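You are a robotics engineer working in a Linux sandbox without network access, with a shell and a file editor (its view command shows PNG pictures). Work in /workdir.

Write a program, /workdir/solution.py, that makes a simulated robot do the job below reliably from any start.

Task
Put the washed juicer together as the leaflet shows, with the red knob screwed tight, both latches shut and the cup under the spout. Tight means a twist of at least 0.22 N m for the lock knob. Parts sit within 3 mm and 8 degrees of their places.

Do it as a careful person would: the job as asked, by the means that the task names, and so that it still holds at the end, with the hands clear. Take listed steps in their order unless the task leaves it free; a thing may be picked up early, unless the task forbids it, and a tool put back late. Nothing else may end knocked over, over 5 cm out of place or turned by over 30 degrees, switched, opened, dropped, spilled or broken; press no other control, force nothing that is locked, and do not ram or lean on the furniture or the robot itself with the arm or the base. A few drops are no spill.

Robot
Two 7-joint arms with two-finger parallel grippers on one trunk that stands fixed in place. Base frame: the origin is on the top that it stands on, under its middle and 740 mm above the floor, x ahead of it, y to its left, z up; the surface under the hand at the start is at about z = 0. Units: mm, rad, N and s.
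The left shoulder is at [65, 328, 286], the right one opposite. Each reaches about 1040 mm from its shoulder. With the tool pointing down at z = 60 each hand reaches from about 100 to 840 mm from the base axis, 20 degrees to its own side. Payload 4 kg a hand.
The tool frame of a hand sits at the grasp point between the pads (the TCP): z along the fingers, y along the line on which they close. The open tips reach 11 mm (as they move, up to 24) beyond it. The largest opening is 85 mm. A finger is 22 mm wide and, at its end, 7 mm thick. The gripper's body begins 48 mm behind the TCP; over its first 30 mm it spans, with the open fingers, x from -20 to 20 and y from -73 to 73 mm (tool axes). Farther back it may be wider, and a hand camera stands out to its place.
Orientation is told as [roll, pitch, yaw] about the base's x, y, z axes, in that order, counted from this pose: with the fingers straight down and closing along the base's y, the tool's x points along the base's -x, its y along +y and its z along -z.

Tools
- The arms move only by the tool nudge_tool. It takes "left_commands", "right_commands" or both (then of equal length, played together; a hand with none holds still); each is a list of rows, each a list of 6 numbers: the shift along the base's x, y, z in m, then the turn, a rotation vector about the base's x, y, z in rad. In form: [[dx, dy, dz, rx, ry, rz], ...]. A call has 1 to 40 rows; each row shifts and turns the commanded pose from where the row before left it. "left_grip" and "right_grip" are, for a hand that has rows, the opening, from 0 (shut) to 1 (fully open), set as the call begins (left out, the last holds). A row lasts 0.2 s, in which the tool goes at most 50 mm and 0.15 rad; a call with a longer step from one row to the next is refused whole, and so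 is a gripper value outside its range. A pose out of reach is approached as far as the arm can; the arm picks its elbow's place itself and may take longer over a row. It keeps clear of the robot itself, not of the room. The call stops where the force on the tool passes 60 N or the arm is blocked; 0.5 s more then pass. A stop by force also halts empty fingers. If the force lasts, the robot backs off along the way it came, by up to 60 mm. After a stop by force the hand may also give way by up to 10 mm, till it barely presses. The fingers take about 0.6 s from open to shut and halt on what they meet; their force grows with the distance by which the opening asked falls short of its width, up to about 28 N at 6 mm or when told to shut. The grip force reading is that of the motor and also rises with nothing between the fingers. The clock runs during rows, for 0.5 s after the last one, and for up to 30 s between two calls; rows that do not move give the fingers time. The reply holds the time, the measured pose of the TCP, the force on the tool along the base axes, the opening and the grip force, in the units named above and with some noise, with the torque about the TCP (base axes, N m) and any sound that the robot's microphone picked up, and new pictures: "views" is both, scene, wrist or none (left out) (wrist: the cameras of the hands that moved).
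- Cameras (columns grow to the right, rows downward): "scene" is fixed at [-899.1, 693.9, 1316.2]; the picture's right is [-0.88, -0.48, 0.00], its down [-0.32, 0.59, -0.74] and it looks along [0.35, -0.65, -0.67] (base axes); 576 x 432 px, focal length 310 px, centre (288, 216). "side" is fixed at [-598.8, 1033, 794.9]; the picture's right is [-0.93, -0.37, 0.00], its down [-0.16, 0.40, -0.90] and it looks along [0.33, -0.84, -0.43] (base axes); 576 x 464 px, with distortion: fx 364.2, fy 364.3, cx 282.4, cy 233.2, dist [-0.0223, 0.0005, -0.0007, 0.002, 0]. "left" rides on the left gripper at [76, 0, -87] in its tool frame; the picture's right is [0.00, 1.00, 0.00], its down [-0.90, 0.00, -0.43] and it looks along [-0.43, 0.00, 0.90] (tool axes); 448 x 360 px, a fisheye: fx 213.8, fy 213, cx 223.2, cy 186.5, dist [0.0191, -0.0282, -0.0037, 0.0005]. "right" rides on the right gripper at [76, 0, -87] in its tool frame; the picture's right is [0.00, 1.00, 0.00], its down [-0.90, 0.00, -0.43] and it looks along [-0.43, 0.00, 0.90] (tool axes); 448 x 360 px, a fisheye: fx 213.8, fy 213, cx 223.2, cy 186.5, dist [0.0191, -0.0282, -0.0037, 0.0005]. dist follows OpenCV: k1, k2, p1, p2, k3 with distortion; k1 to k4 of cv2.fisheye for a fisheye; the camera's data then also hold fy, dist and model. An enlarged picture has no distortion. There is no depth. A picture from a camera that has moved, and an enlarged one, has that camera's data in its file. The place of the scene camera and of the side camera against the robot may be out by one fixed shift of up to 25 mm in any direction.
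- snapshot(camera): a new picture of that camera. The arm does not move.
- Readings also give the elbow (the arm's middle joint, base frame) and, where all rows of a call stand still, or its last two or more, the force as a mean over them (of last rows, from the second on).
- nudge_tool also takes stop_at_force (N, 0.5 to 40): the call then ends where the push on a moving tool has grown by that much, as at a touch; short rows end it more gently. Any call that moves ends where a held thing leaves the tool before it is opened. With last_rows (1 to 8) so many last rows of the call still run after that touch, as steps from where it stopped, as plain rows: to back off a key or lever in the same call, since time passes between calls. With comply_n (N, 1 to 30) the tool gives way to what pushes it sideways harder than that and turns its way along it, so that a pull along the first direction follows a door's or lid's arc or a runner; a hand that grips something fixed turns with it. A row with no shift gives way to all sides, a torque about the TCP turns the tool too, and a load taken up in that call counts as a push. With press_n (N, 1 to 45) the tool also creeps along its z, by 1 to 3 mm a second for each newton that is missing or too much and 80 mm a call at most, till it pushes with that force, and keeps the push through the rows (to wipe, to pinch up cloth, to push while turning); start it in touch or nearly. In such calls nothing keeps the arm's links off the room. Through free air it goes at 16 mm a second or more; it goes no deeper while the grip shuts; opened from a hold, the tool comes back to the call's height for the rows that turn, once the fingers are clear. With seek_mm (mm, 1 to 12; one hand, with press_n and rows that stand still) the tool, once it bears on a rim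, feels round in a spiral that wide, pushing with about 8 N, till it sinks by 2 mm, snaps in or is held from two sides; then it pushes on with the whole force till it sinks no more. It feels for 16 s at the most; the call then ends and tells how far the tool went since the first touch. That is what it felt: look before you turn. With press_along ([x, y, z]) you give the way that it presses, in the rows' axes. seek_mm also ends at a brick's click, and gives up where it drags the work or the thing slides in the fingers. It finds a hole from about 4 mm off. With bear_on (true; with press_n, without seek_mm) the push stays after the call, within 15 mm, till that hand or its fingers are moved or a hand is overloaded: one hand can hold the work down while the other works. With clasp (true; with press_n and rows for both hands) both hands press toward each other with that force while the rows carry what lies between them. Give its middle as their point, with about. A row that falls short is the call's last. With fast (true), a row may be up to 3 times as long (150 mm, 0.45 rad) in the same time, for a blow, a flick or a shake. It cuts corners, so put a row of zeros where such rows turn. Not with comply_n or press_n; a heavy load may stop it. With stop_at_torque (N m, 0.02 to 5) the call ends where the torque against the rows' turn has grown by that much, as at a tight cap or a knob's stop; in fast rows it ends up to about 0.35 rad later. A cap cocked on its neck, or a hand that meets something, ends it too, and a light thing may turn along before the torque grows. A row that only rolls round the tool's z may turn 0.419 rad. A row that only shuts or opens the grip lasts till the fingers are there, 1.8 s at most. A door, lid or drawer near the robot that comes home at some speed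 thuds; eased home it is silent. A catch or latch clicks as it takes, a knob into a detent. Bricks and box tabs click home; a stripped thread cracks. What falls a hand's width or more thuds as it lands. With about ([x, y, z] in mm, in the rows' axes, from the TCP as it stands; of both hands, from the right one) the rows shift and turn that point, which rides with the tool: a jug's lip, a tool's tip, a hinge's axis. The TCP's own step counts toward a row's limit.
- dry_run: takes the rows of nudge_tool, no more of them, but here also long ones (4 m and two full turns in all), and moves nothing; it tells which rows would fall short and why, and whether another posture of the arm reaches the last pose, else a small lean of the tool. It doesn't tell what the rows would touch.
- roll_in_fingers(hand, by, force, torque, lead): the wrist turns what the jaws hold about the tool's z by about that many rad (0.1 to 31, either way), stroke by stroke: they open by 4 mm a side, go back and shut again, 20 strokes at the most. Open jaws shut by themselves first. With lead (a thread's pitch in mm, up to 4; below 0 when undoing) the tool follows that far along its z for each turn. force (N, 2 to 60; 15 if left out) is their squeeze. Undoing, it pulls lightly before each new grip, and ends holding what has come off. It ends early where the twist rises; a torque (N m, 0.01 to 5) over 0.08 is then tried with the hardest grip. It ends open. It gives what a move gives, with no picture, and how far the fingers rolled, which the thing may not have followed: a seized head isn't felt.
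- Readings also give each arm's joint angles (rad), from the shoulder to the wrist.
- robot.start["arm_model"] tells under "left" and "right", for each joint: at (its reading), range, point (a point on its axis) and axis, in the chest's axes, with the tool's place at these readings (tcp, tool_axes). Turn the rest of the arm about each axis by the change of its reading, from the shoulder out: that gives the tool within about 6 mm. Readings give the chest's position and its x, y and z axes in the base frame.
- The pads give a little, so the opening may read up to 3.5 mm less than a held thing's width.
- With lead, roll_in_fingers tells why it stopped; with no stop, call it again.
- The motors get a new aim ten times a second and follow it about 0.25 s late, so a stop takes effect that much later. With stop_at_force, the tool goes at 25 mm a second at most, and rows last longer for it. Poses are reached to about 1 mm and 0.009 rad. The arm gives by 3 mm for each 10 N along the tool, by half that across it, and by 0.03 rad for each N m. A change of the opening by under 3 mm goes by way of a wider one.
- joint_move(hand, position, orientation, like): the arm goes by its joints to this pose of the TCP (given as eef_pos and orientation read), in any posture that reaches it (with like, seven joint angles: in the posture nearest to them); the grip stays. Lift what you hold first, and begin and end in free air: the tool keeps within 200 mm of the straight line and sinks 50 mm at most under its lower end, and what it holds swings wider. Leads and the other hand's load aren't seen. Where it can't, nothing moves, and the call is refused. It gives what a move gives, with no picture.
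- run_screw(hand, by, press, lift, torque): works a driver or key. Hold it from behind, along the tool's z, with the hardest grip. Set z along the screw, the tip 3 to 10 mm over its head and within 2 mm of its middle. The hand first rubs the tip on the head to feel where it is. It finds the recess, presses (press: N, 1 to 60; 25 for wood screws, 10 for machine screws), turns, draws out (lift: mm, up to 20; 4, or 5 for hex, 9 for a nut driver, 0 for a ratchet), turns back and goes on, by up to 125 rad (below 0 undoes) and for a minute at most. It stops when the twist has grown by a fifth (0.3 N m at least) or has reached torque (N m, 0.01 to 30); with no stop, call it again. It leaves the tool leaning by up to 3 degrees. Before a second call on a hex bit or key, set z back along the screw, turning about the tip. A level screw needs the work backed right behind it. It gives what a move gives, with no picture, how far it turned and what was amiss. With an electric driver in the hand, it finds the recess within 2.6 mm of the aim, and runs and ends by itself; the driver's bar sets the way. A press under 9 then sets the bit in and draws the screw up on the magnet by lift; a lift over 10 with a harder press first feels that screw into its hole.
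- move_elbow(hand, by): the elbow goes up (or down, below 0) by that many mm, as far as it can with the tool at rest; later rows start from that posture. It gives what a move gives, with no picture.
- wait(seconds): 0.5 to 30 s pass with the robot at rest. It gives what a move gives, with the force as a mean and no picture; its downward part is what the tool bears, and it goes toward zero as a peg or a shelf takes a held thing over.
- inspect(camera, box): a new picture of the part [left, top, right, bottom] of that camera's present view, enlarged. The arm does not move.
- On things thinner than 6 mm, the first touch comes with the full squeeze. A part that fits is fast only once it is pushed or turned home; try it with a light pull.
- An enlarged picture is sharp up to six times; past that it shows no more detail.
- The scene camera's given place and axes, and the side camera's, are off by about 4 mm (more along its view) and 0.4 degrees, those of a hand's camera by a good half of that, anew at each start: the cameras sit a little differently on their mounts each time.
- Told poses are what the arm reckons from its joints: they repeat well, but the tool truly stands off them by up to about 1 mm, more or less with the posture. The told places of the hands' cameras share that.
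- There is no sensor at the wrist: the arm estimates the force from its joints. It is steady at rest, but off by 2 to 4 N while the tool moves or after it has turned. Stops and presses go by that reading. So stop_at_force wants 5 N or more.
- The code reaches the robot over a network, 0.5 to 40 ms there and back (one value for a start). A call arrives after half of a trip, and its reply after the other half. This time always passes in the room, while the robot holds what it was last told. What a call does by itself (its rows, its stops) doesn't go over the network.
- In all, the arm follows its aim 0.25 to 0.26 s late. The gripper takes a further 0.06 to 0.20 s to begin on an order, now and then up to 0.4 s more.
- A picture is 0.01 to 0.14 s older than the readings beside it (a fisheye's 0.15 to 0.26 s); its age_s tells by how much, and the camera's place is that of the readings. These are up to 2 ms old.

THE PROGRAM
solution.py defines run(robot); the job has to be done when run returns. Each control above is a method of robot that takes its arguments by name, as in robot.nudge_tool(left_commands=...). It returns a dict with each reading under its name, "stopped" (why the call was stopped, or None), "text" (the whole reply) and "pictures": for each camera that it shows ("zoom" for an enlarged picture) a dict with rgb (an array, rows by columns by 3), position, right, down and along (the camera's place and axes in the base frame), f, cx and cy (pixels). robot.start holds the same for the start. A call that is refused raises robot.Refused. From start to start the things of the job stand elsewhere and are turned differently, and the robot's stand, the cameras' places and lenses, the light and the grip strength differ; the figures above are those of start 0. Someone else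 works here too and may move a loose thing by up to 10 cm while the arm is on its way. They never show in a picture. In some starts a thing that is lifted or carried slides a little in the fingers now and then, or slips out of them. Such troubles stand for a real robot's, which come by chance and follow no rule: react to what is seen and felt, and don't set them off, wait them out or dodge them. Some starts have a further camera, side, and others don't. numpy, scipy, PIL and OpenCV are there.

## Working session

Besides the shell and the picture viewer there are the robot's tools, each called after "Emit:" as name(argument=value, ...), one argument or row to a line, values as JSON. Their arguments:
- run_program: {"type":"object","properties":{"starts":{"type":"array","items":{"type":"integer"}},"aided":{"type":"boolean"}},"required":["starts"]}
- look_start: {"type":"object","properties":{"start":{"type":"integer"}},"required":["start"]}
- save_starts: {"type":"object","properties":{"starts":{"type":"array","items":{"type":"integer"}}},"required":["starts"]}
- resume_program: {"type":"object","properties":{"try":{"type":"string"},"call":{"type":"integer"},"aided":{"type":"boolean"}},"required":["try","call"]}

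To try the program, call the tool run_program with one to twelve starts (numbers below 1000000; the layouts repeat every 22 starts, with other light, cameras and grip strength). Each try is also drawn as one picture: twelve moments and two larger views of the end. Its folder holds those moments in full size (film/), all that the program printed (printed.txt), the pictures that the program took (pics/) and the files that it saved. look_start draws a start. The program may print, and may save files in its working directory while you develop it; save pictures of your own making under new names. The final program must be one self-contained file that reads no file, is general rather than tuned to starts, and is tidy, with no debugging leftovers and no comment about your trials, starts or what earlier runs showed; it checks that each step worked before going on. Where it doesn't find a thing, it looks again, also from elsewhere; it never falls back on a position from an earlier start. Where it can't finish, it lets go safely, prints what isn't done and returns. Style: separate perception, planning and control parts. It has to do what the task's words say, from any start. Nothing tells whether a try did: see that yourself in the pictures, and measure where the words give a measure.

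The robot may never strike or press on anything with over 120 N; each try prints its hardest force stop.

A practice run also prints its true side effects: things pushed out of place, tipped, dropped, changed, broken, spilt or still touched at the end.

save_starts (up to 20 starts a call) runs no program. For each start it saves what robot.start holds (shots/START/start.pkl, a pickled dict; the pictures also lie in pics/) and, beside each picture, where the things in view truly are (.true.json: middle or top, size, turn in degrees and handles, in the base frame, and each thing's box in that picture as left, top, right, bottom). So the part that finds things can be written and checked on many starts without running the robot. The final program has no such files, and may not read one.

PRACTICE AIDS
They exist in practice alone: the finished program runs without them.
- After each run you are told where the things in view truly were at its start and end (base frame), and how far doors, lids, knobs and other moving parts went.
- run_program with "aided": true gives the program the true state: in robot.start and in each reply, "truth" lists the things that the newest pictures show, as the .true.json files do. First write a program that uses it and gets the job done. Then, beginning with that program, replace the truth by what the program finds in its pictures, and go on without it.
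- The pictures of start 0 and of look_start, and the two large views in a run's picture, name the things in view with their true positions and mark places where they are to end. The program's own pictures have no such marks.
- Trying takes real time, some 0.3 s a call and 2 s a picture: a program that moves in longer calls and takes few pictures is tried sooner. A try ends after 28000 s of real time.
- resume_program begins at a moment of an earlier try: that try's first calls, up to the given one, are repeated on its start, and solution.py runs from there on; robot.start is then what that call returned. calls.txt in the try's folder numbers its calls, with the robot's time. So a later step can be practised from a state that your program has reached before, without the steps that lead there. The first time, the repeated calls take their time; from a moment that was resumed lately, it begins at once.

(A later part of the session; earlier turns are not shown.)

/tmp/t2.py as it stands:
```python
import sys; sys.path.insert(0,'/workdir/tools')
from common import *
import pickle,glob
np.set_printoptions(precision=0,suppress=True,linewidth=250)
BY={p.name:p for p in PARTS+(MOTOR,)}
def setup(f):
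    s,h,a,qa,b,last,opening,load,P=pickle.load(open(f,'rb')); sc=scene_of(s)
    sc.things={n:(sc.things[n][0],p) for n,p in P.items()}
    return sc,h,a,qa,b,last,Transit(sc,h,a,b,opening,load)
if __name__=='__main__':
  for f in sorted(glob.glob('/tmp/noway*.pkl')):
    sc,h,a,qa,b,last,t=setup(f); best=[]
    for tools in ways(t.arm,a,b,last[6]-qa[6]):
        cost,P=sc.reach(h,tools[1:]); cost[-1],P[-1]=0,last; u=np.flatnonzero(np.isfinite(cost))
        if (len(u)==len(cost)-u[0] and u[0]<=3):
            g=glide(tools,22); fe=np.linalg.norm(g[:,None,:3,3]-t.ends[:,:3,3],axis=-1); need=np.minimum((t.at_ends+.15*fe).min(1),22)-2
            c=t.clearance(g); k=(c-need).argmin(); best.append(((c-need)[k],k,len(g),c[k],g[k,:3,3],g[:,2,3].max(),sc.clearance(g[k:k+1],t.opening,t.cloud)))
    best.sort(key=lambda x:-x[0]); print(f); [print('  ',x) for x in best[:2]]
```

```bash
cd /workdir && cat src/f_planning.py | sed -n 1,400p
```

```text
from e_search import *

# ======================================================================================
# Planning, part 1: what the arms reach and what they keep clear of
# ======================================================================================

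SWIVELS = np.radians([0, 20, -20, 40, -40, 60, -60])
LEAST_MARGIN = np.array([0.1, 0.1, 0.1, 0.08, 0.1, 0.06, 0.2])
LEAST_BEND = 0.3
MAST_BALLS = np.array([(0, 0, z, 20) for z in range(120, 800, 30)] + [(30, 0, 900, 95)], float)


class Arm:
    """One arm, taken as a ball shoulder, an elbow and a ball wrist."""

    def __init__(self, start, hand):
        model = start["arm_model"][hand]
        chest = frame(start["chest position"], np.array(start["chest axes"]).T)
        self.limits = np.array(model["range"])
        carried, self.joints = chest, []
        for reading, point, axis in zip(model["at"], model["point"], model["axis"]):
            self.joints.append((apply(carried, point), unit(carried[:3, :3] @ axis)))
            carried = carried @ frame(point, rot(-reading * unit(axis))) @ shift(*-np.array(point))
        self.stretched = carried @ frame(model["tcp"], np.array(model["tool_axes"]).T)
        self.signs = np.sign([axis[1] + axis[2] for _, axis in self.joints])
        heights = [point[2] for point, _ in self.joints[1::2]] + [self.stretched[2, 3]]
        self.shoulder = np.array([*self.joints[0][0][:2], heights[0]])
        self.upper, self.fore, self.hand = np.diff(heights)

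    def forward(self, postures):
        """The tool's pose and the elbow for each row of joint angles."""
        carried = [np.eye(4)]
        for angles, (point, axis) in zip(postures.T, self.joints):
            hinge = np.tile(np.eye(4), (len(angles), 1, 1))
            hinge[:, :3, :3] = rot(np.outer(angles, axis))
            carried.append(carried[-1] @ shift(*point) @ hinge @ shift(*-point))
        return carried[-1] @ self.stretched, (carried[3] @ shift(*self.joints[3][0]))[:, :3, 3]

    def bearing(self, point):
        return math.atan2(point[1] - self.shoulder[1], point[0] - self.shoulder[0])

    def postures(self, tools):
        """Joint angles and elbows for each tool pose and each swivel of the elbow."""
        wrist = tools[:, :3, 3] - self.hand * tools[:, :3, 2] - self.shoulder
        span = np.linalg.norm(wrist, axis=1)
        line = unit(wrist)
        side = unit(np.cross(UP, line))
        lift = np.arccos(np.clip((self.upper ** 2 + span ** 2 - self.fore ** 2) / (2 * self.upper * span), -1, 1))
        outward = np.cos(SWIVELS)[:, None] * np.cross(line, side)[:, None] + np.sin(SWIVELS)[:, None] * side[:, None]
        upper = (np.cos(lift)[:, None] * line)[:, None] + np.sin(lift)[:, None, None] * outward
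        fore = unit(wrist[:, None] - self.upper * upper)
        heading = np.arctan2(line[:, 1], line[:, 0])[:, None]
        q1 = heading + wrap(np.arctan2(upper[..., 1], upper[..., 0]) - heading, math.pi)
        q2 = np.arctan2(upper[..., 0] * np.cos(q1) + upper[..., 1] * np.sin(q1), upper[..., 2])
        axes = axis_turns(2, q1) @ axis_turns(1, q2)
        fore = np.einsum("nkji,nkj->nki", axes, fore)
        q3, q4 = np.arctan2(fore[..., 1], fore[..., 0]), np.arccos(np.clip(fore[..., 2], -1, 1))
        axes = axes @ axis_turns(2, q3) @ axis_turns(1, q4)
        rest = np.swapaxes(axes, -1, -2) @ (tools[:, :3, :3] @ self.stretched[:3, :3].T)[:, None]
        q5, q7 = np.arctan2(rest[..., 1, 2], rest[..., 0, 2]), np.arctan2(rest[..., 2, 1], -rest[..., 2, 0])
        q6 = np.arccos(np.clip(rest[..., 2, 2], -1, 1))
        return np.stack([wrap(q1), q2, q3, q4, q5, q6, q7], -1) * self.signs, self.shoulder + self.upper * upper

    def balls(self, tools, elbows):
        """The upper arm, forearm and hand as rows of x, y, z and radius; six, five and seven of them."""
        wrist = tools[..., :3, 3] - self.hand * tools[..., :3, 2]
        camera = tools[..., :3, :3] @ (62, 0, -135) + tools[..., :3, 3]
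        tcp = tools[..., :3, 3]
        rows = [(self.shoulder + s * (elbows - self.shoulder), 58) for s in np.linspace(0.15, 1, 6)]
        rows += [(elbows + s * (wrist - elbows), 52) for s in np.linspace(0.2, 1, 5)]
        rows += [(wrist + s * (tcp - wrist), r) for s, r in ((0.17, 48), (0.34, 46), (0.5, 46), (0.66, 50), (0.8, 60), (0.97, 30))]
        rows += [(camera, 48)]
        return np.stack([np.concatenate([np.broadcast_to(p, elbows.shape), np.full(elbows.shape[:-1] + (1,), r)], -1)
                         for p, r in rows], -2)

    def room(self, tools, elbows, obstacles):
        """The arm's gap to the obstacles, or that of its hand to its upper arm."""
        balls = self.balls(tools, elbows).astype(np.float32)
        return np.minimum(ball_gap(balls[..., :14, :], obstacles.astype(np.float32)), ball_gap(balls[..., 11:, :], balls[..., :4, :]))

    def options(self, tools, obstacles):
        """For each tool pose and each swivel: how awkward the posture is (infinite if out of reach), and that posture."""
        angles, elbows = self.postures(tools)
        margin = np.minimum(angles - self.limits[:, 0], self.limits[:, 1] - angles) - LEAST_MARGIN
        margin[..., 3] = np.minimum(margin[..., 3], angles[..., 3] - LEAST_BEND)
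        room = self.room(tools[:, None], elbows, obstacles)
        cost = 1.5 * np.exp(-np.maximum(margin, 0) / 0.15).sum(-1) + 3 * np.exp(-np.maximum(room, 0) / 20) + 1.5 * SWIVELS ** 2
        cost[(margin < 0).any(-1) | (room < 5)] = np.inf
        return cost, angles


def ball_gap(these, those):
    """The narrowest gap between two sets of balls."""
    a, b = these[..., :, None, :], those[..., None, :, :]
    apart = np.sqrt(sum((a[..., k] - b[..., k]) ** 2 for k in range(3)))
    return (apart - a[..., 3] - b[..., 3]).min((-1, -2))


FAR_ENOUGH = 25.0


def hand_clearance(tools, opening, cloud, enough=FAR_ENOUGH):
    """For each tool pose, the distance from the hand to the nearest point of the cloud, up to `enough`."""
    poses, sizes = (array.astype(np.float32) for array in hand_boxes(round(opening)))
    corners = hand_corners(tools, opening)
    cloud = cloud[cloud[:, 2] > corners[..., 2].min() - enough]
    cloud = cloud[((cloud > corners.min((0, 1)) - enough) & (cloud < corners.max((0, 1)) + enough)).all(1)]
    out = np.full(len(tools), float(enough))
    for k, tool in enumerate(tools):
        x, y, z = inverse(tool)[:3].astype(np.float32) @ np.vstack([cloud.T, np.ones(len(cloud), np.float32)])
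        x_, y = np.abs(x), np.abs(y)
        near = (y < 76 + enough) & (z < 25 + enough) & ((x_ < 20 + enough) | ((z < enough - 70) & (x_ < 102 + enough)))
        local = np.column_stack([x[near], y[near], z[near]])
        beyond = np.abs((local - poses[:, None, :3, 3]) @ poses[:, :3, :3]) - sizes[:, None]
        outside = np.maximum(np.maximum(beyond[..., 0], beyond[..., 1]), beyond[..., 2])
        near = outside < enough
        distance = np.linalg.norm(np.maximum(beyond[near], 0), axis=-1) + np.minimum(outside[near], 0)
        out[k] = distance.min(initial=enough)
    return out


@functools.lru_cache(maxsize=None)
def box_corners(opening):
    half = np.array([apply(pose, CUBE_CORNERS * size) for pose, size in zip(*hand_boxes(opening))])
    return np.concatenate([half, half * (1, -1, 1)], 1).reshape(-1, 3)


def hand_corners(tools, opening):
    """The corners of the hand's boxes at each tool pose; the first 32 are those of the fingers."""
    tools = np.asarray(tools)
    return box_corners(round(opening)) @ np.swapaxes(tools[:, :3, :3], 1, 2) + tools[:, None, :3, 3]


def glide(poses, step=12.0):
    """The poses with more in between, no farther apart than `step` mm or its worth in turning."""
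    out = [poses[0]]
    for a, b in zip(poses, poses[1:]):
        distance, angle = gap(a, b)
        count = max(1, math.ceil(max(distance, 320 * angle) / step))
        out += [between(a, b, (k + 1) / count) for k in range(count)]
    return np.array(out)


class Scene:
    """Where things are believed to be."""

    def __init__(self, arms):
        self.arms = arms
        self.things = {"mast": (MAST, np.eye(4))}
        self.things.update({f"{hand} foot": (ARM_FOOT, shift(*arm.shoulder[:2])) for hand, arm in arms.items()})
        self.clutter = np.zeros((0, 3))
        self.table, self.wall = None, math.inf
        self.idle, self.busy = {}, None
        self.assembly = [MOTOR.name]

    def put(self, part, pose):
        self.things[part.name] = (part.shape, pose)

    def take(self, part):
        self.things.pop(part.name, None)

    def pose(self, part):
        return self.things[part.name][1] if part.name in self.things else None

    def put_latch(self, side, angle):
        name = f"latch {side}"
        self.things[name] = (LATCH, self.pose(MOTOR) @ latch_pose(side, angle))
        self.assembly += [name] * (name not in self.assembly)

    def assembly_shape(self):
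        """The juicer as built so far, in the motor unit's frame."""
        back = inverse(self.pose(MOTOR))
        return functools.reduce(Shape.__add__, (shape.moved(back @ pose) for shape, pose in map(self.things.get, self.assembly)))

    def move(self, part, pose):
        """Corrects a part's pose; the motor unit takes along what is built on it."""
        change = pose @ inverse(self.pose(part))
        for name in self.assembly if part is MOTOR else [part.name]:
            shape, old = self.things[name]
            self.things[name] = (shape, frame((change @ old)[:3, 3], rot(rotvec((change @ old)[:3, :3]))))

    def solids(self, about, without):
        """The triangles of the things around a spot, but for those named."""
        return np.concatenate([shape.solid(pose) for name, (shape, pose) in self.things.items()
                               if name not in without and np.linalg.norm(pose[:2, 3] - about[:2]) < 330] + [np.zeros((0, 3, 3))])

    def seats(self, part):
        """The poses in which the part is home."""
        seat = self.pose(part.mate) @ part.seat
        return [upright(*seat[:3, 3], yaw_of(seat) + angle) for angle in part.turns()]

    def nearest_seat(self, part, pose):
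        """The way of being home that is nearest to the pose."""
        seat = min(self.seats(part), key=lambda option: gap(option, pose)[1])
        return seat if part.period else upright(*seat[:3, 3], yaw_of(pose))

    def loose(self):
        """The parts that are not built in yet."""
        return [part for part in PARTS if part.name not in self.assembly]

    def footprints(self):
        return [footprint(*thing) for thing in self.things.values()]

    def mark_out_table(self):
        """Takes what things stand on for the table, and the back of the farthest for the wall."""
        self.table = cv2.convexHull(np.concatenate(self.footprints()))
        self.wall = float(self.table[..., 0].max()) + 4

    def is_table(self, spot, margin):
        return cv2.pointPolygonTest(self.table, [*map(float, spot)], True) > margin

    def cloud(self, about, reach, without=None, spacing=3.0):
        """Points on everything within `reach` of the spot `about` on the table."""
        clouds = [self.clutter]
        for name, (shape, pose) in self.things.items():
            if name != without and np.linalg.norm(pose[:2, 3] - about[:2]) < reach + 250:
                clouds.append(apply(pose, shape.skin(spacing if shape not in (LEAFLET.shape, MAST, ARM_FOOT) else 8.0)))
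        cloud = np.concatenate(clouds)
        return cloud[np.linalg.norm(cloud[:, :2] - about[:2], axis=1) < reach].astype(np.float32)

    def obstacles(self, hand):
        """The mast and the other arm, as balls."""
        return np.concatenate([MAST_BALLS, self.idle[other_hand(hand)]])

    def reach(self, hand, tools):
        """For each tool pose: how awkward the best posture is (infinite if there is none), and that posture."""
        tools = np.asarray(tools).reshape(-1, 4, 4)
        _, first, index = np.unique(np.round(tools.reshape(-1, 16), 2) + 0.0, axis=0, return_index=True, return_inverse=True)
        cost, angles = map(np.concatenate, zip(*(self.arms[hand].options(tools[first[k:k + 200]], self.obstacles(hand))
                                                 for k in range(0, len(first), 200))))
        best = (index.ravel(), cost.argmin(1)[index.ravel()])
        return cost[best], angles[best]

    def posture_before(self, hand, tools):
        """The posture at the first tool pose that best serves the others too, or None."""
        cost, angles = self.arms[hand].options(np.array(tools), self.obstacles(hand))
        total = cost[0] + np.minimum(cost[1:], 30).sum(0)
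        return angles[0, total.argmin()] if np.isfinite(total.min()) else None

    def room(self, tools, opening):
        """For each tool pose, how far the hand behind its fingers keeps from the table and the wall."""
        corners = hand_corners(tools, opening)[:, 32:]
        return np.minimum(corners[..., 2].min(1) - 3, self.wall - corners[..., 0].max(1))

    def clearance(self, tools, opening, cloud, enough=FAR_ENOUGH):
        return np.minimum(hand_clearance(tools, opening, cloud, enough), self.room(tools, opening))

    def rest_pose(self, hand):
        arm = self.arms[hand]
        bearing = math.copysign(1.25, arm.shoulder[1])
        return frame((*(arm.shoulder + polar(380, bearing))[:2], 380), rot((0, 0, bearing + math.pi / 2)) @ TOOL_DOWN)

    def rest_balls(self, hand):
        tool = self.rest_pose(hand)
        return self.arms[hand].balls(tool, self.arms[hand].postures(tool[None])[1][0, 0])


class Transit:
    """A move from the tool pose `start` to `goal` that keeps `berth` clear. `load` is a cloud in the tool's frame."""

    def __init__(self, scene, hand, start, goal, opening, load, berth):
        self.scene, self.hand, self.arm = scene, hand, scene.arms[hand]
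        self.ends, self.opening, self.load, self.berth = np.array([start, goal]), opening, load, berth
        self.cloud = scene.cloud(self.ends[:, :3, 3].mean(0), gap(start, goal)[0] / 2 + 450, spacing=8.0)
        self.tree = cKDTree(self.cloud)
        self.at_ends = self.clearance(self.ends)

    def clearance(self, tools):
        free = self.scene.clearance(tools, self.opening, self.cloud)
        if self.load is not None:
            points = np.array([apply(tool, self.load) for tool in tools])
            near = self.tree.query(points, distance_upper_bound=FAR_ENOUGH)[0].min(1)
            free = np.minimum(free, np.minimum(near, points[..., 2].min(1)))
        return free

    def is_free(self, tools):
        """Whether the hand keeps well clear of everything, or near the ends as clear as it is there."""
        from_ends = np.linalg.norm(tools[:, None, :3, 3] - self.ends[:, :3, 3], axis=-1)
        needed = np.minimum((self.at_ends + 0.15 * from_ends).min(1) - 2, self.berth)
        return all((self.clearance(tools[k::5]) > needed[k::5]).all() for k in range(min(5, len(tools))))

    def way(self, posture, last_posture):
        """The shortest free way as tool poses and the postures for them, or None."""
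        for tools in sorted(ways(self.arm, *self.ends, last_posture[6] - posture[6]), key=way_length):
            cost, postures = self.scene.reach(self.hand, tools[1:])
            cost[-1], postures[-1] = 0, last_posture
            usable = np.flatnonzero(np.isfinite(cost))
            if (len(usable) == len(cost) - usable[0] and usable[0] <= 3
                    and np.abs(np.diff(postures[usable, 6])).max(initial=0) < 2 and self.is_free(glide(tools, 22))):
                return list(zip(tools[1:][usable], postures[usable]))
        return None

    def runs_straight(self, start, end):
        """Whether the joints may run evenly between two pairs of tool pose and posture."""
        shares = np.linspace(0, 1, 5 + int(np.abs(end[1] - start[1]).max() / 0.06))[:, None]
        tools, elbows = self.arm.forward(start[1] + shares * (end[1] - start[1]))
        places, chord = tools[:, :3, 3], start[0][:3, 3] + shares * (end[0][:3, 3] - start[0][:3, 3])
        places += (1 - shares) * (chord[0] - places[0]) + shares * (chord[-1] - places[-1])
        room = self.arm.room(tools, elbows, self.scene.obstacles(self.hand))
        return (np.linalg.norm(places - chord, axis=1).max() < 130 and places[:, 2].min() > chord[:, 2].min() - 25
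                and room.min() > min(room[0], room[-1], 25) - 4 and self.is_free(tools))


def way_length(way):
    steps = np.diff(way[:, :3, 3], axis=0)
    return np.linalg.norm(steps, axis=1).sum() + 0.3 * np.abs(steps[:, 2]).sum()


def ways(arm, start, goal, roll):
    """Ways that swing round the arm's foot, low or high and tight or wide, while the last joint turns by `roll`."""
    ends = (start, goal)
    bearings = np.array([arm.bearing(end[:3, 3]) for end in ends])
    radii = [np.linalg.norm(end[:2, 3] - arm.shoulder[:2]) for end in ends]
    yaws = np.array([yaw_of(end[:3, :3] @ TOOL_DOWN) for end in ends])
    leans = [rotvec(rot((0, 0, -yaw)) @ end[:3, :3] @ TOOL_DOWN) for yaw, end in zip(yaws, ends)]
    expected = bearings[1] - bearings[0] - arm.signs[6] * roll
    yaws[1] = yaws[0] + expected + wrap(yaws[1] - yaws[0] - expected)
    s = np.linspace(0, 1, 21)
    direct = [(None, 1.0)]
    raised = list(itertools.product((0, 50, 100, 170, 250), (0.2, 0.6)))
    turning = ((0, 1), (0.5, 1), (0, 0.5))
    for when, (rise, ramp), bulge, erect in itertools.product(turning, direct + raised, (0, 90, -90, 180, -180), (0, 1)):
        if rise is None:
            u, z = s, np.interp(s, (0, 1), (start[2, 3], goal[2, 3]))
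        else:
            top = max(start[2, 3], goal[2, 3]) + rise
            u = np.clip((s - 0.1) / 0.8, 0, 1) if ramp < 0.5 else s
            z = np.interp(s, (0, ramp, max(ramp, 0.8), 1), (start[2, 3], top, top, goal[2, 3]))
        arch = np.sin(math.pi * u)
        places = polar(np.interp(u, (0, 1), radii) + bulge * arch ** 0.7, np.interp(u, (0, 1), bearings), z)
        lean = (leans[0] + np.outer(u, leans[1] - leans[0])) * (1 - erect * arch ** 0.7)[:, None]
        way = np.tile(np.eye(4), (len(s), 1, 1))
        way[:, :3, 3] = places + (*arm.shoulder[:2], 0)
        way[:, :3, :3] = rot(np.outer(np.interp(u, when, yaws), UP)) @ rot(lean) @ TOOL_DOWN
        yield way


# ======================================================================================
# Planning, part 2: grasps
# ======================================================================================

PICK_LIFT = 95.0
CHANGE_OF_HANDS = 0.7
Pick = collections.namedtuple("Pick", "hand grasp opening lift")
Place = collections.namedtuple("Place", "target lead opening")
Meeting = collections.namedtuple("Meeting", "pose grasp opening release")
Move = collections.namedtuple("Move", "pick place home meeting", defaults=[None])


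def tightness(clearance):
    return max(4 * math.exp(-clearance / 2.5) - 0.17, 0) if clearance > 0.7 else math.inf


def best_opening(scene, tools, grasp, spares, around):
    """The cost and the opening with which the fingers best pass along `tools`."""
    best = (math.inf, FULL_OPENING)
    for spare in sorted({min(spare, grasp.spare) for spare in spares}, reverse=True):
        free = scene.clearance(tools[:1], grasp.width + spare, around, 11)[0] - 1
        if free > 0.7:
            free = min(free, scene.clearance(tools[1:], grasp.width + spare, around, 11).min() - 1)
        best = min(best, (tightness(min(free, spare / 2)), grasp.width + spare))
        if free > spare / 2 - 3 or free < 2 - spare / 2:
            break
    return best


def backed(tool, distances):
    return np.array([tool @ shift(z=-distance) for distance in distances])


def way_out(tool, far):
    """The poses in which the open hand leaves a part: back along the fingers, a little or `far`, then straight up."""
    back = backed(tool, (0, 10, 25, 45) if far else (0, 6))
    return np.array([*back, *(shift(z=z) @ back[-1] for z in (8, 20, 40, 65))])


def letting_go(scene, grasp, target, lead, around):
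    """The cost of bringing the hand in along `lead` and out again, and the opening to let go with."""
    tool = target @ grasp.tool
    if hand_corners([tool], grasp.width)[0, :, 2].min() < 0.7:
        return math.inf, FULL_OPENING
    cost, opening = best_opening(scene, way_out(tool, not grasp.fits), grasp, (16, 9, 5), around)
    if np.isfinite(cost) and len(lead) > 1:
        way_in = glide([shift(*offset) @ tool for offset in lead] + [tool], 18)
        cost += tightness(scene.clearance(way_in, grasp.width, around, 11).min() - 1)
    return cost, opening


def fallen_grasps(part, pose):
    """Pinches from above on a part that does not stand upright."""
    grasps = []
    for centre, closing, width, bite in part.waists:
        closing = pose[:3, :3] @ closing
        if abs(closing[2]) < 0.3:
            grasps += pinches(apply(pose, centre), closing, width, bite, 2.0, cost=10 * closing[2] ** 2, along=closing * closing[2] - UP)
    own = apply(pose, part.shape.skin())
    return makeshift(grasp._replace(tool=inverse(pose) @ grasp.tool) for grasp in grasps
                     if hand_clearance([grasp.tool], grasp.width + 5, own, 1.0)[0] > 0.5
                     and hand_corners([grasp.tool], grasp.width)[..., 2].min() > 0.7)
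```

```bash
cd /workdir && cat src/f_planning.py | sed -n 401,700p; cat tools/t2.py; cat tools/hooks.py
```

```text
def likeness(grasp, other):
    distance, angle = gap(grasp.tool, other.tool)
    return 1.3 * math.exp(-(distance / 20) ** 2 - (angle / 0.6) ** 2)


class Handling:
    """Chooses how a part is taken from where it stands and brought to a target; it shuns grasps that `failed`."""

    def __init__(self, scene, part, pose, failed=()):
        self.scene, self.part, self.pose = scene, part, pose
        self.grasps = part.grasps if is_upright(pose) else fallen_grasps(part, pose)
        self.in_part = np.array([grasp.tool for grasp in self.grasps])
        self.around = scene.cloud(pose[:3, 3], 330, without=part.name)
        self.tree = cKDTree(scene.cloud(pose[:3, 3], 280, without=part.name, spacing=8.0))
        self._picks = {}
        tools = pose @ self.in_part
        self.lifts = np.stack([np.broadcast_to(UP, tools[:, :3, 2].shape), -tools[:, :3, 2]], 1) * PICK_LIFT
        self.pick_cost, self.pick_roll = {}, {}
        own = np.array([grasp.cost + sum(likeness(grasp, other) for other in failed) for grasp in self.grasps])
        for hand in HANDS:
            low, angles = scene.reach(hand, tools)
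            above = np.repeat(tools[:, None], 2, 1)
            above[..., :3, 3] += self.lifts
            high = scene.reach(hand, above)[0].reshape(-1, 2)
            self.pick_cost[hand] = (low[:, None] + high) / 2 + own[:, None] + (0, 0.05)
            self.pick_cost[hand] += CHANGE_OF_HANDS * (hand != scene.busy)
            self.pick_roll[hand] = angles[:, 6]

    def pick(self, index, way):
        """The cost and the opening for one grasp, lifted straight up (way 0) or along the fingers."""
        if (index, way) not in self._picks:
            offsets = np.array([shift(*share * self.lifts[index, way]) for share in (0, 0.1, 0.22, 0.4, 0.65, 1)])
            tools = offsets @ self.pose @ self.in_part[index]
            cost, opening = best_opening(self.scene, tools, self.grasps[index], (24, 16, 9, 5), self.around)
            if np.isfinite(cost):
                cost += self.scraping(offsets @ self.pose, self.tree)
            self._picks[index, way] = (cost, opening)
        return self._picks[index, way]

    def picks(self, most):
        """Up to `most` pairs of cost and Pick, cheapest first, of which no two are alike."""
        found = []
        for cost, hand, (index, way) in sorted((self.pick_cost[hand][at], hand, at) for hand in HANDS
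                                               for at in zip(*np.nonzero(np.isfinite(self.pick_cost[hand])))):
            grasp = self.grasps[index]
            if len(found) < most and all(hand != pick.hand or likeness(grasp, pick.grasp) < 1 or other > cost + 1.5
                                         for other, pick in found):
                extra, opening = self.pick(index, way)
                if np.isfinite(extra):
                    found.append((cost + extra, Pick(hand, grasp, opening, self.lifts[index, way])))
        return sorted(found, key=lambda entry: entry[0])

    def scraping(self, poses, tree):
        """The cost of the part's own way, which starts at rest."""
        points = np.array([apply(pose, self.part.shape.skin(8.0)) for pose in glide(poses)])
        free = tree.query(points, distance_upper_bound=FAR_ENOUGH)[0].min(1)
        return 0.0 if free.min() > min(free[0] - 1, 8) else tightness(free.min() - 4)

    def best(self, targets, leads, fitting=False):
        """The cheapest (cost, Pick, Place), or None.

        `leads` are (cost, shifts): the part passes those shifts from its target, in order, on its way in.
        """
        targets = np.asarray(targets)
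        tools = targets[None] @ self.in_part[:, None]
        around = self.scene.cloud(targets[0, :3, 3], 380, without=self.part.name)
        entries = []
        for hand, (number, (lead_cost, lead)) in itertools.product(HANDS, enumerate(leads)):
            low, angles = self.scene.reach(hand, tools)
            high = self.scene.reach(hand, shift(*lead[0]) @ tools)[0]
            roll = np.abs(angles[:, 6].reshape(tools.shape[:2]) - self.pick_roll[hand][:, None])
            cost = (((low + high) / 2).reshape(tools.shape[:2]) + 0.04 * roll + lead_cost)[..., None] + self.pick_cost[hand][:, None]
            cost[[fitting and not grasp.fits for grasp in self.grasps]] = np.inf
            entries += [(cost[at], hand, number, *at) for at in zip(*np.nonzero(np.isfinite(cost)))]
        best, places = None, {}
        for cost, hand, number, index, which, way in sorted(entries):
            if best is not None and cost >= best[0]:
                break
            lead, key = leads[number][1], (number, (np.round(tools[index, which], 1) + 0.0).tobytes())
            if key not in places:
                places[key] = letting_go(self.scene, self.grasps[index], targets[which], lead, around)
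            cost += places[key][0]
            if np.isfinite(cost) and (best is None or cost < best[0]):
                pick_cost, opening = self.pick(index, way)
                if np.isfinite(pick_cost) and (best is None or cost + pick_cost < best[0]):
                    best = (cost + pick_cost, Pick(hand, self.grasps[index], opening, self.lifts[index, way]),
                            Place(targets[which], lead, places[key][1]))
        return best

    def relay(self, finish):
        """A move to a free spot on the table from which `finish(handling)` finds a good way home, or None."""
        best = None
        for spot in free_spots(self.scene, self.part, self.pose[:3, 3])[:5]:
            stands = [upright(*spot, 0, a) @ shift(*-self.part.middle[:2]) for a in ALL_ROUND[::2]]
            for _ in range(3):
                first = self.best(stands, [(0.0, [UP * 70])])
                if first is None:
                    break
                second = finish(Handling(self.scene, self.part, first[2].target))
                if second is not None and (best is None or first[0] + second[0] < best[0]):
                    best = (first[0] + second[0], *first[1:])
                if not self.part.period or (second is not None and second[0] < 2.5):
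                    break
                stands = [stand for stand in stands if gap(stand, first[2].target)[1] > 0.6]
            if best is not None and best[0] < 5:
                break
        return best


def free_spots(scene, part, origin, hand=None):
    """Spots on the table where a part that comes from `origin`, in that hand, could stand; the best first."""
    motor = scene.pose(MOTOR)[:2, 3]
    grid = np.stack(np.meshgrid(np.arange(120, scene.wall - 120, 15), np.arange(-900, 900, 15)), -1).reshape(-1, 2)
    cloud = scene.cloud(motor, 2000, without=part.name, spacing=8.0)
    size = np.linalg.norm(part.shape.skin(8.0)[:, :2] - part.middle[:2], axis=1).max()
    room = cKDTree(cloud[:, :2]).query(grid)[0] - size
    cost = 4 * np.exp(-room / 22) + np.linalg.norm(grid - (motor + origin[:2]) / 2, axis=1) / 400
    nearest = min(HANDS, key=lambda name: np.linalg.norm(motor - scene.arms[name].shoulder[:2]))
    for name, arm in scene.arms.items():
        distance = np.linalg.norm(grid - arm.shoulder[:2], axis=1)
        awkward = np.maximum(np.maximum(330 - distance, distance - 580), 0) / 40
        cost += awkward if name in (nearest, hand) else 0.15 * np.minimum(awkward, 6)
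    spots = []
    for k in np.argsort(cost):
        if room[k] > 15 and scene.is_table(grid[k], 0.7 * size) and all(np.linalg.norm(grid[k] - spot) > 110 for spot in spots):
            spots.append(grid[k])
            if len(spots) == 6:
                break
    return spots


RELAY_COST = 2.5


def plan_step(scene, part, failed=()):
    """The next Move of a part on its way home, or None."""
    if not is_upright(scene.pose(part)):
        return plan_righting(scene, part, failed)
    motor = scene.pose(MOTOR)
    seats = scene.seats(part)
    leads = [(0.0, [UP * part.hover])]
    if part is DRAWER:
        leads = [((70 - run) / 40, [(0, -run, part.hover), (0, -run, 2.5)]) for run in (70, 45, 25, 8)]
    if part is TIP:
        leads = [(0.0, [(31, 0, part.hover), (31, 0, 0)])]
    leads = [(cost, np.array(shifts, float) @ motor[:3, :3].T) for cost, shifts in leads]
    if part is DRAWER:
        others = Scene(scene.arms)
        others.things = {name: thing for name, thing in scene.things.items() if name not in (MOTOR.name, part.name)}
        tree = cKDTree(others.cloud(motor[:3, 3], 450, spacing=8.0))
        leads = [(cost, lead) for cost, lead in leads[:-1]
                 if tree.query([apply(pose, part.shape.skin(8.0)) for pose in glide([shift(*s) @ seats[0] for s in lead] + seats)]
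                               )[0].min() > 9] + leads[-1:]

    def finish(handling):
        return handling.best(seats, leads, fitting=True)

    handling = Handling(scene, part, scene.pose(part), failed)
    direct = finish(handling)
    if direct is None or direct[0] > RELAY_COST + 2:
        relay = handling.relay(finish)
        if relay is not None and (direct is None or relay[0] + RELAY_COST < direct[0]):
            return Move(*relay[1:], False)
    return None if direct is None else Move(*direct[1:], True)


def plan_set_down(scene, hand, origin, part, grasp):
    """Where a hand that comes from `origin` can put the part down, upright if the grasp allows; a Place or None."""
    attitude = frame(rotation=np.eye(3) if grasp.tool[2, 2] < -0.5 else TOOL_DOWN @ grasp.tool[:3, :3].T)
    lowest = apply(attitude, part.shape.triangles)[..., 2].min()
    attitude[:3, 3] = -np.r_[apply(attitude, part.middle)[:2], lowest]
    for spot in free_spots(scene, part, origin, hand):
        stands = np.array([upright(*spot, 0, a) @ attitude for a in ALL_ROUND])
        cost = scene.reach(hand, stands @ grasp.tool)[0] + scene.reach(hand, shift(z=70) @ stands @ grasp.tool)[0]
        around = scene.cloud(spot, 330, without=part.name)
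        for k in np.argsort(cost)[:min(8, np.isfinite(cost).sum())]:
            tight, opening = letting_go(scene, grasp, stands[k], [UP * 70], around)
            if np.isfinite(tight):
                return Place(stands[k], [UP * 70], opening)
    return None


MEETING_SPOTS = ((400, 0, 400), (480, 0, 430))
ATTITUDES = Rotation.random(500, random_state=1).as_matrix()
HAND_OVER_RUN = 90.0


def interlocks(part, given):
    """The grasps with which a second hand can take the part from a hand that holds it by `given`, with their costs."""
    run, release = (0, 10, 25, 50), given.width + min(given.spare, 12)
    giver = apply(given.tool, hand_shape(round(given.width)).skin())
    giver, found = giver[np.linalg.norm(giver - part.middle, axis=1) < 230], []
    for grasp in sorted(part.grasps, key=lambda grasp: grasp.cost + 3 * (not grasp.fits)):
        free = hand_clearance([grasp.tool], grasp.width, giver, 15)[0]
        if free > 2.5 and len(found) < 12:
            opening = grasp.width + min(grasp.spare, 16)
            taker = apply(grasp.tool, hand_shape(round(grasp.width)).skin())
            free = min(free, hand_clearance(backed(grasp.tool, run), opening, giver, 15).min(),
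                       hand_clearance(backed(given.tool, run), release, taker, 15).min())
            if free > 2.5:
                found.append((grasp.cost + tightness(free / 2), Meeting(None, grasp, opening, release)))
    return sorted(found, key=lambda entry: entry[0])


def meeting_pose(scene, giver, given, taken):
    """The cost and the pose of a part in the air at which both hands reach it, or None."""
    taker = other_hand(giver)
    poses = np.array([frame(spot, attitude) for spot in MEETING_SPOTS for attitude in ATTITUDES]) @ shift(*-given.tool[:3, 3])
    poses = poses[np.maximum((poses @ given.tool)[:, 2, 2], (poses @ taken.tool)[:, 2, 2]) < 0.3]
    if not len(poses):
        return None
    cost, postures = scene.reach(giver, poses @ given.tool)
    cost = cost + scene.reach(taker, poses @ taken.tool)[0]
    best = None
    for k in np.argsort(cost)[:min(12, np.isfinite(cost).sum())]:
        tool, elbow = scene.arms[giver].forward(postures[k:k + 1])
        obstacles = np.concatenate([MAST_BALLS, scene.arms[giver].balls(tool[0], elbow[0])])
        run = backed(poses[k] @ taken.tool, (0, HAND_OVER_RUN))
        total = (cost[k] + scene.arms[taker].options(run, obstacles)[0].sum(0).min()
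                 + scene.reach(giver, backed(tool[0], [HAND_OVER_RUN]))[0][0])
        if np.isfinite(total) and (best is None or total < best[0]):
            best = (total / 3, poses[k])
    return best


def plan_righting(scene, part, failed):
    """A Move that stands a fallen part up: one hand lifts it as it lies, the other takes it over by its top."""
    pose, best = scene.pose(part), (math.inf, None)
    if not fallen_grasps(part, pose):
        return None
    for cost, pick in Handling(scene, part, pose, failed).picks(10):
        for more, meeting in interlocks(part, pick.grasp)[:4] if cost < best[0] - 1 else []:
            found = meeting_pose(scene, pick.hand, pick.grasp, meeting.grasp)
            if found is not None and cost + more + found[0] < best[0]:
                place = plan_set_down(scene, other_hand(pick.hand), found[1][:3, 3], part, meeting.grasp)
                if place is not None:
                    best = (cost + more + found[0], Move(pick, place, False, meeting._replace(pose=found[1])))
    return best[1]


def plan_latch(scene, side):
    """The hand and the poses of its shut fingers, in the motor unit's frame, that push a latch home; or None."""
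    motor, options = scene.pose(MOTOR), []
    outward, lengthwise = side * motor[:3, 0], motor[:3, 1]
    heads = np.array([apply(motor @ latch_pose(side, angle), LATCH_HEAD) for angle in np.linspace(LATCH_OPEN, -0.02, 8)])
    heads = np.vstack([heads[0] + 9 * outward, heads])
    around = scene.cloud(heads[0], 330, without=f"latch {side}")
    for flip, lean, sway in itertools.product((1, -1), np.radians([0, 12, -12, 25]), np.radians([0, 15, -15, 30, -30])):
        axes = rot(sway * outward) @ rot(lean * side * lengthwise) @ tool_frame((0, 0, 0), -UP, flip * lengthwise)[:3, :3]
        offset = axes @ (math.copysign(PAD_HALF_WIDTH, axes[:, 0] @ outward), 0, 13 - finger_reach(0))
        tools = np.array([frame(head + offset, axes) for head in heads])
        way = np.concatenate([[shift(z=60) @ tools[0]], tools[::3], [shift(z=60) @ tools[-1]]])
        fixed = tightness(scene.clearance(way, 0, around).min() - 2) + (lean / 0.4) ** 2 + (sway / 0.4) ** 2
        options += [(fixed + scene.reach(hand, way)[0].mean() + CHANGE_OF_HANDS * (hand != scene.busy), hand, tools)
                    for hand in HANDS]
    cost, hand, tools = min(options, key=lambda option: option[0])
    return (hand, inverse(motor) @ tools) if np.isfinite(cost) else None


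# ======================================================================================
# Planning, part 3: where to look from
# ======================================================================================


def station(x, y, yaw=math.pi / 2):
    """A tool pose high over the table whose camera looks down on the spot; it leans to see far to the side."""
    lean = np.clip(abs(y) - 760, 0, 160) / 600 * math.copysign(1, y)
    return frame((x, y, 400), rot((lean, 0, 0)) @ rot(UP * yaw) @ TOOL_DOWN)


def survey_rounds(near=None):
    """Lists of stations, each to be used if those before left something unfound."""
    rounds = [[station(310, y) for y in (700, 460, 220, -20, -260, -500, -740, -900)],
              [station(250, y, 1.1) for y in (-880, -620, -380, -140, 140, 340, 580, 860)],
              [station(430, y, 2.0) for y in (700, 440, 180, -80, -340, -600)]]
    if near is not None:
        x, y = np.clip(near[0], 290, 380), np.clip(near[1], -780, 700)
        rounds.insert(0, [station(x, y + aside) for aside in (160, -90)])
    return rounds
from fl import *
def ev(v,part,pose,others):
    out=[]
    for t in part.twins:
        p=fit([v],part.shape,pose@t,(1.5,1.5,.5,.01,.01,.03),others,(5,3,2),shift(*apply(pose,part.middle))); s,n=agreement([v],part.shape,p,others); out.append((2*s-1)*n)
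    return np.array(out)
def show(tag,v,part,pose,span,others):
    o=[]
    for t in (part.twins[0],part.twins[-1]):
        f=locate_resting(v,part,pose@t,span,others); E=ev(v,part,f.pose@inverse(t),others); k=1+E[1:].argmax()
        o.append(f'{f.score:.2f} n{f.points} ev {E[0]:.0f}/{E[k]:.0f} k{k}'+('  <<<<' if E[k]>E[0] else ''))
    print(tag,part.name[-4:],' | '.join(o))
for name,d,q in pickle.load(open('/tmp/under_all.pkl','rb')):
    if len(BY[name].twins)>1:
        v=unpack(d); part=BY[name]; flip=turn(x=math.pi)@inverse(q) if unit(v.eye-q[:3,3])@q[:3,2]<-.3 else None
        if flip is None: continue
        v.told=flip@v.told; v.blockers=apply(flip,v.blockers); show('under',v,part,flip@q,6,None)
for part in (KNOB,COLLAR,TIP):
  for D in list(all_fits(part.name,('locate',),'023_start*'))[::2 if part is KNOB else 5]:
    if D['loose'] is None or D['loose'][0]!=5 or D['truth'][TN[part.name][0]]['centre'][2]>30: continue
    show(D['file'][18:]+f" {D['span']}",D['views'][0],part,true_pose(D,part),D['span'],D['others'])
D=load_fit('/workdir/runs/023_start72/fits/036.pkl'); v=D['views'][0]; f=locate_resting(v,TIP,true_pose(D,TIP),6,None); print(v.tint(ARROW.solid(f.pose)),v.tint(TIP.shape.solid(f.pose)),unit(v.eye-f.pose[:3,3]))
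# ---- dev hooks
import sys, time, pickle, json, glob, traceback, re, resource
cv2.setNumThreads(1)
np.set_printoptions(precision=2, suppress=True, linewidth=200)
NAMES={'juicer motor unit':(MOTOR,(-28,36.5)),'juice bowl':(BOWL,(-18,40)),'pulp drawer':(DRAWER,(0,13)),'tasting cup':(CUP,(0,0)),'lock knob':(KNOB,(0,0)),'drive coupling':(COUPLING,(0,0)),'mesh basket':(BASKET,(0,0)),'food pusher':(PUSHER,(0,0)),'seal collar':(COLLAR,(0,0)),'feed dish':(DISH,(0,0)),'spout tip':(TIP,(0,0)),'juicer cover':(COVER,(0,40))}
TRUE_NAME={p.name:(n,o) for n,(p,o) in NAMES.items()}
class DEV: truth={}; log=None; calls=0; clock=0; n=0; job=None
class Proxy:
    def __init__(s,r):
        s._r=r; s.start=dict(r.start); s.Refused=r.Refused; s._see(r.start)
        if 'left' not in (s.start.get('pictures') or {}) or 'right' not in s.start['pictures']:
            s.start['pictures']={h:r.snapshot(camera=h)['pictures'][h] for h in HANDS}
            old=pickle.load(open(f'/workdir/shots/{start_number()%22}/start.pkl','rb'))
            for k in old:
                if k not in s.start: s.start[k]=old[k]; print('lacks',k)
    def _see(s,r):
        for t in r.get('truth',[]): DEV.truth[t['name']]=dict(t,call=DEV.calls)
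        DEV.clock=r.get('clock',DEV.clock)
    def __getattr__(s,n):
        def f(**k):
            a={x:(f'{len(v)}rows sum{np.round(np.sum(v,0)*[1e3,1e3,1e3,1,1,1],2).tolist()}' if x.endswith('commands') else np.round(v,2).tolist() if not isinstance(v,str) else v) for x,v in k.items()}
            try: r=getattr(s._r,n)(**k)
            except s.Refused as e:
                DEV.calls+=1; DEV.log.write(f'      . {DEV.calls} {n} {a} REFUSED {e}\n'); raise
            DEV.calls+=1; s._see(r)
            h=k.get('hand') or ('left' if 'left_commands' in k else 'right')
            extra={x:v for x,v in r.items() if x not in('text','pictures','truth','clock') and not x.startswith(('left_','right_','chest')) and v is not None}
            rd='' if h+'_eef_pos' not in r else f"p{np.array(r[h+'_eef_pos'])} F{np.array(r[h+'_contact_force'])} T{np.array(r[h+'_ft_torque'])} w{r[h+'_width']}/{r[h+'_grip_force']} q{np.array(r[h+'_joint angles'])}"
            if n=='inspect': extra=''
            DEV.log.write(f'      . {DEV.calls} t{DEV.clock} {n} {a} {rd} {extra}\n'); DEV.log.flush()
            return r
        return f
def true_err(part,pose):
    n,off=TRUE_NAME.get(part.name,(0,0)); t=DEV.truth.get(n)
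    if t is None: return ''
    c=apply(pose,(-off[0],-off[1],t['size'][2]/2)); y=wrap(yaw_of(pose)-math.radians(t['yaw']),part.period) if part.period else 0
    return f"err{c-t['centre']} yaw{math.degrees(y):.1f} tilt{math.degrees(tilt_of(pose)):.1f}/{t['tilt']} age{DEV.calls-t['call']}"
def note(*w):
    if w[0]=='revisit' and not w[2].points: return
    out=[]; part=None
    for x in w:
        if isinstance(x,Part): part=x; out.append(x.name)
        elif isinstance(x,Finding) and x.pose is None: out.append('-')
        elif isinstance(x,Finding): out.append(f"#{DEV.n} at{x.pose[:3,3]} s{x.score:.2f} n{x.points} {true_err(part,x.pose) if part else ''}")
        elif isinstance(x,float): out.append(f'{x:.3f}')
        else: out.append(str(x).replace('\n',' '))
    DEV.log.write(f'[{DEV.calls} t{DEV.clock:.0f} c{time.process_time():.0f}] '+' '.join(out)+'\n'); DEV.log.flush()
def overlay(v,shape,pose,others):
    im=v.rgb.copy(); t=Trace(v,shape,pose,others)
    if len(t):
        for p,s in zip(t.drawn(pose)[1],t.support(pose)): im[int(round(p[1])),int(round(p[0]))]=(0,255,255) if s>.5 else (255,0,255)
    return im
def pack(v): return dict(png=cv2.imencode('.png',v.rgb)[1],f=v.f,cx=v.centre[0],cy=v.centre[1],told=v.told,mount=v.mount.copy(),blockers=v.blockers.astype(np.float32))
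_locate=locate
def locate(views,shape,pose,span,swing,loose,others=None,about=None,enough=SURE):
    r=_locate(views,shape,pose,span,swing,loose,others,about,enough)
    if sys._getframe(2).f_code.co_name in('<listcomp>','recognise') or sys._getframe(1).f_code.co_name=='locate_held': return r
    return keep(r,views,shape,pose,others,span,swing,loose,about)
_held=locate_held
def locate_held(view,part,pose,tool): return keep(_held(view,part,pose,tool),[view],part.shape,pose,None,about=tool)
_seated=locate_seated
def locate_seated(views,part,seat,others): return keep(_seated(views,part,seat,others),views,part.shape,seat,others)
_scan=Lookout.scan
def scan(self,st):
    V=_scan(self,st); pickle.dump(dict(views=[pack(v) for v in V],truth=DEV.truth,things={n:p for n,(s,p) in self.scene.things.items()},assembly=self.scene.assembly),open(f'scan{DEV.calls:04d}.pkl','wb')); return V
Lookout.scan=scan
def keep(r,views,shape,pose,others,span=0,swing=0,loose=None,about=None):
    DEV.n+=1
    os.makedirs('fits',exist_ok=True)
    name=[p.name for p in PARTS+(MOTOR,) if p.shape is shape]
    pickle.dump(dict(views=[pack(v) for v in views],shape=name[0] if name else vars(shape),pose=pose,span=span,swing=swing,loose=loose,others=None if others is None else others.astype(np.float32),about=about,result=tuple(r),truth=DEV.truth,
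        caller=sys._getframe(1).f_code.co_name,things={n:p for n,(s,p) in DEV.job.scene.things.items()},tools={n:(h.tool,h.width) for n,h in DEV.job.arms.hands.items()}),open(f'fits/{DEV.n:03d}.pkl','wb'))
    for k,v in enumerate(views): cv2.imwrite(f'fits/{DEV.n:03d}{"abcdefgh"[k%8]}.png',overlay(v,shape,r.pose,others)[...,::-1])
    return r
def tpose(t,off=(0,0)): return upright(*t['centre'][:2],0,math.radians(t['yaw']))@shift(*off)
def saved_truth(s):
    T={}
    for f in glob.glob(f'/workdir/shots/{s}/pics/*.true.json'):
        for t in json.load(open(f))['things']: T[t['name']]=t
    return T
def start_number(): return int(os.getcwd().split('start')[-1].split('_')[0])
def report():
    T=DEV.truth
    if 'juicer motor unit' not in T: return
    DEV.log.write('TRUTH '+json.dumps(T)+'\n')
def dev_run(robot,body):
    DEV.log=open('log.txt','w'); robot=Proxy(robot); t0=time.time()
    try:
        DEV.job=job=Job(robot); body(job)
    except Exception as e:
        DEV.log.write(traceback.format_exc()); print('EXC',repr(e)[:150])
    try: report()
    except Exception as e: print('report',repr(e))
    print(f'clock {DEV.clock:.0f} real {time.time()-t0:.0f} cpu {time.process_time():.0f} mem {resource.getrusage(0).ru_maxrss>>10}')
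```

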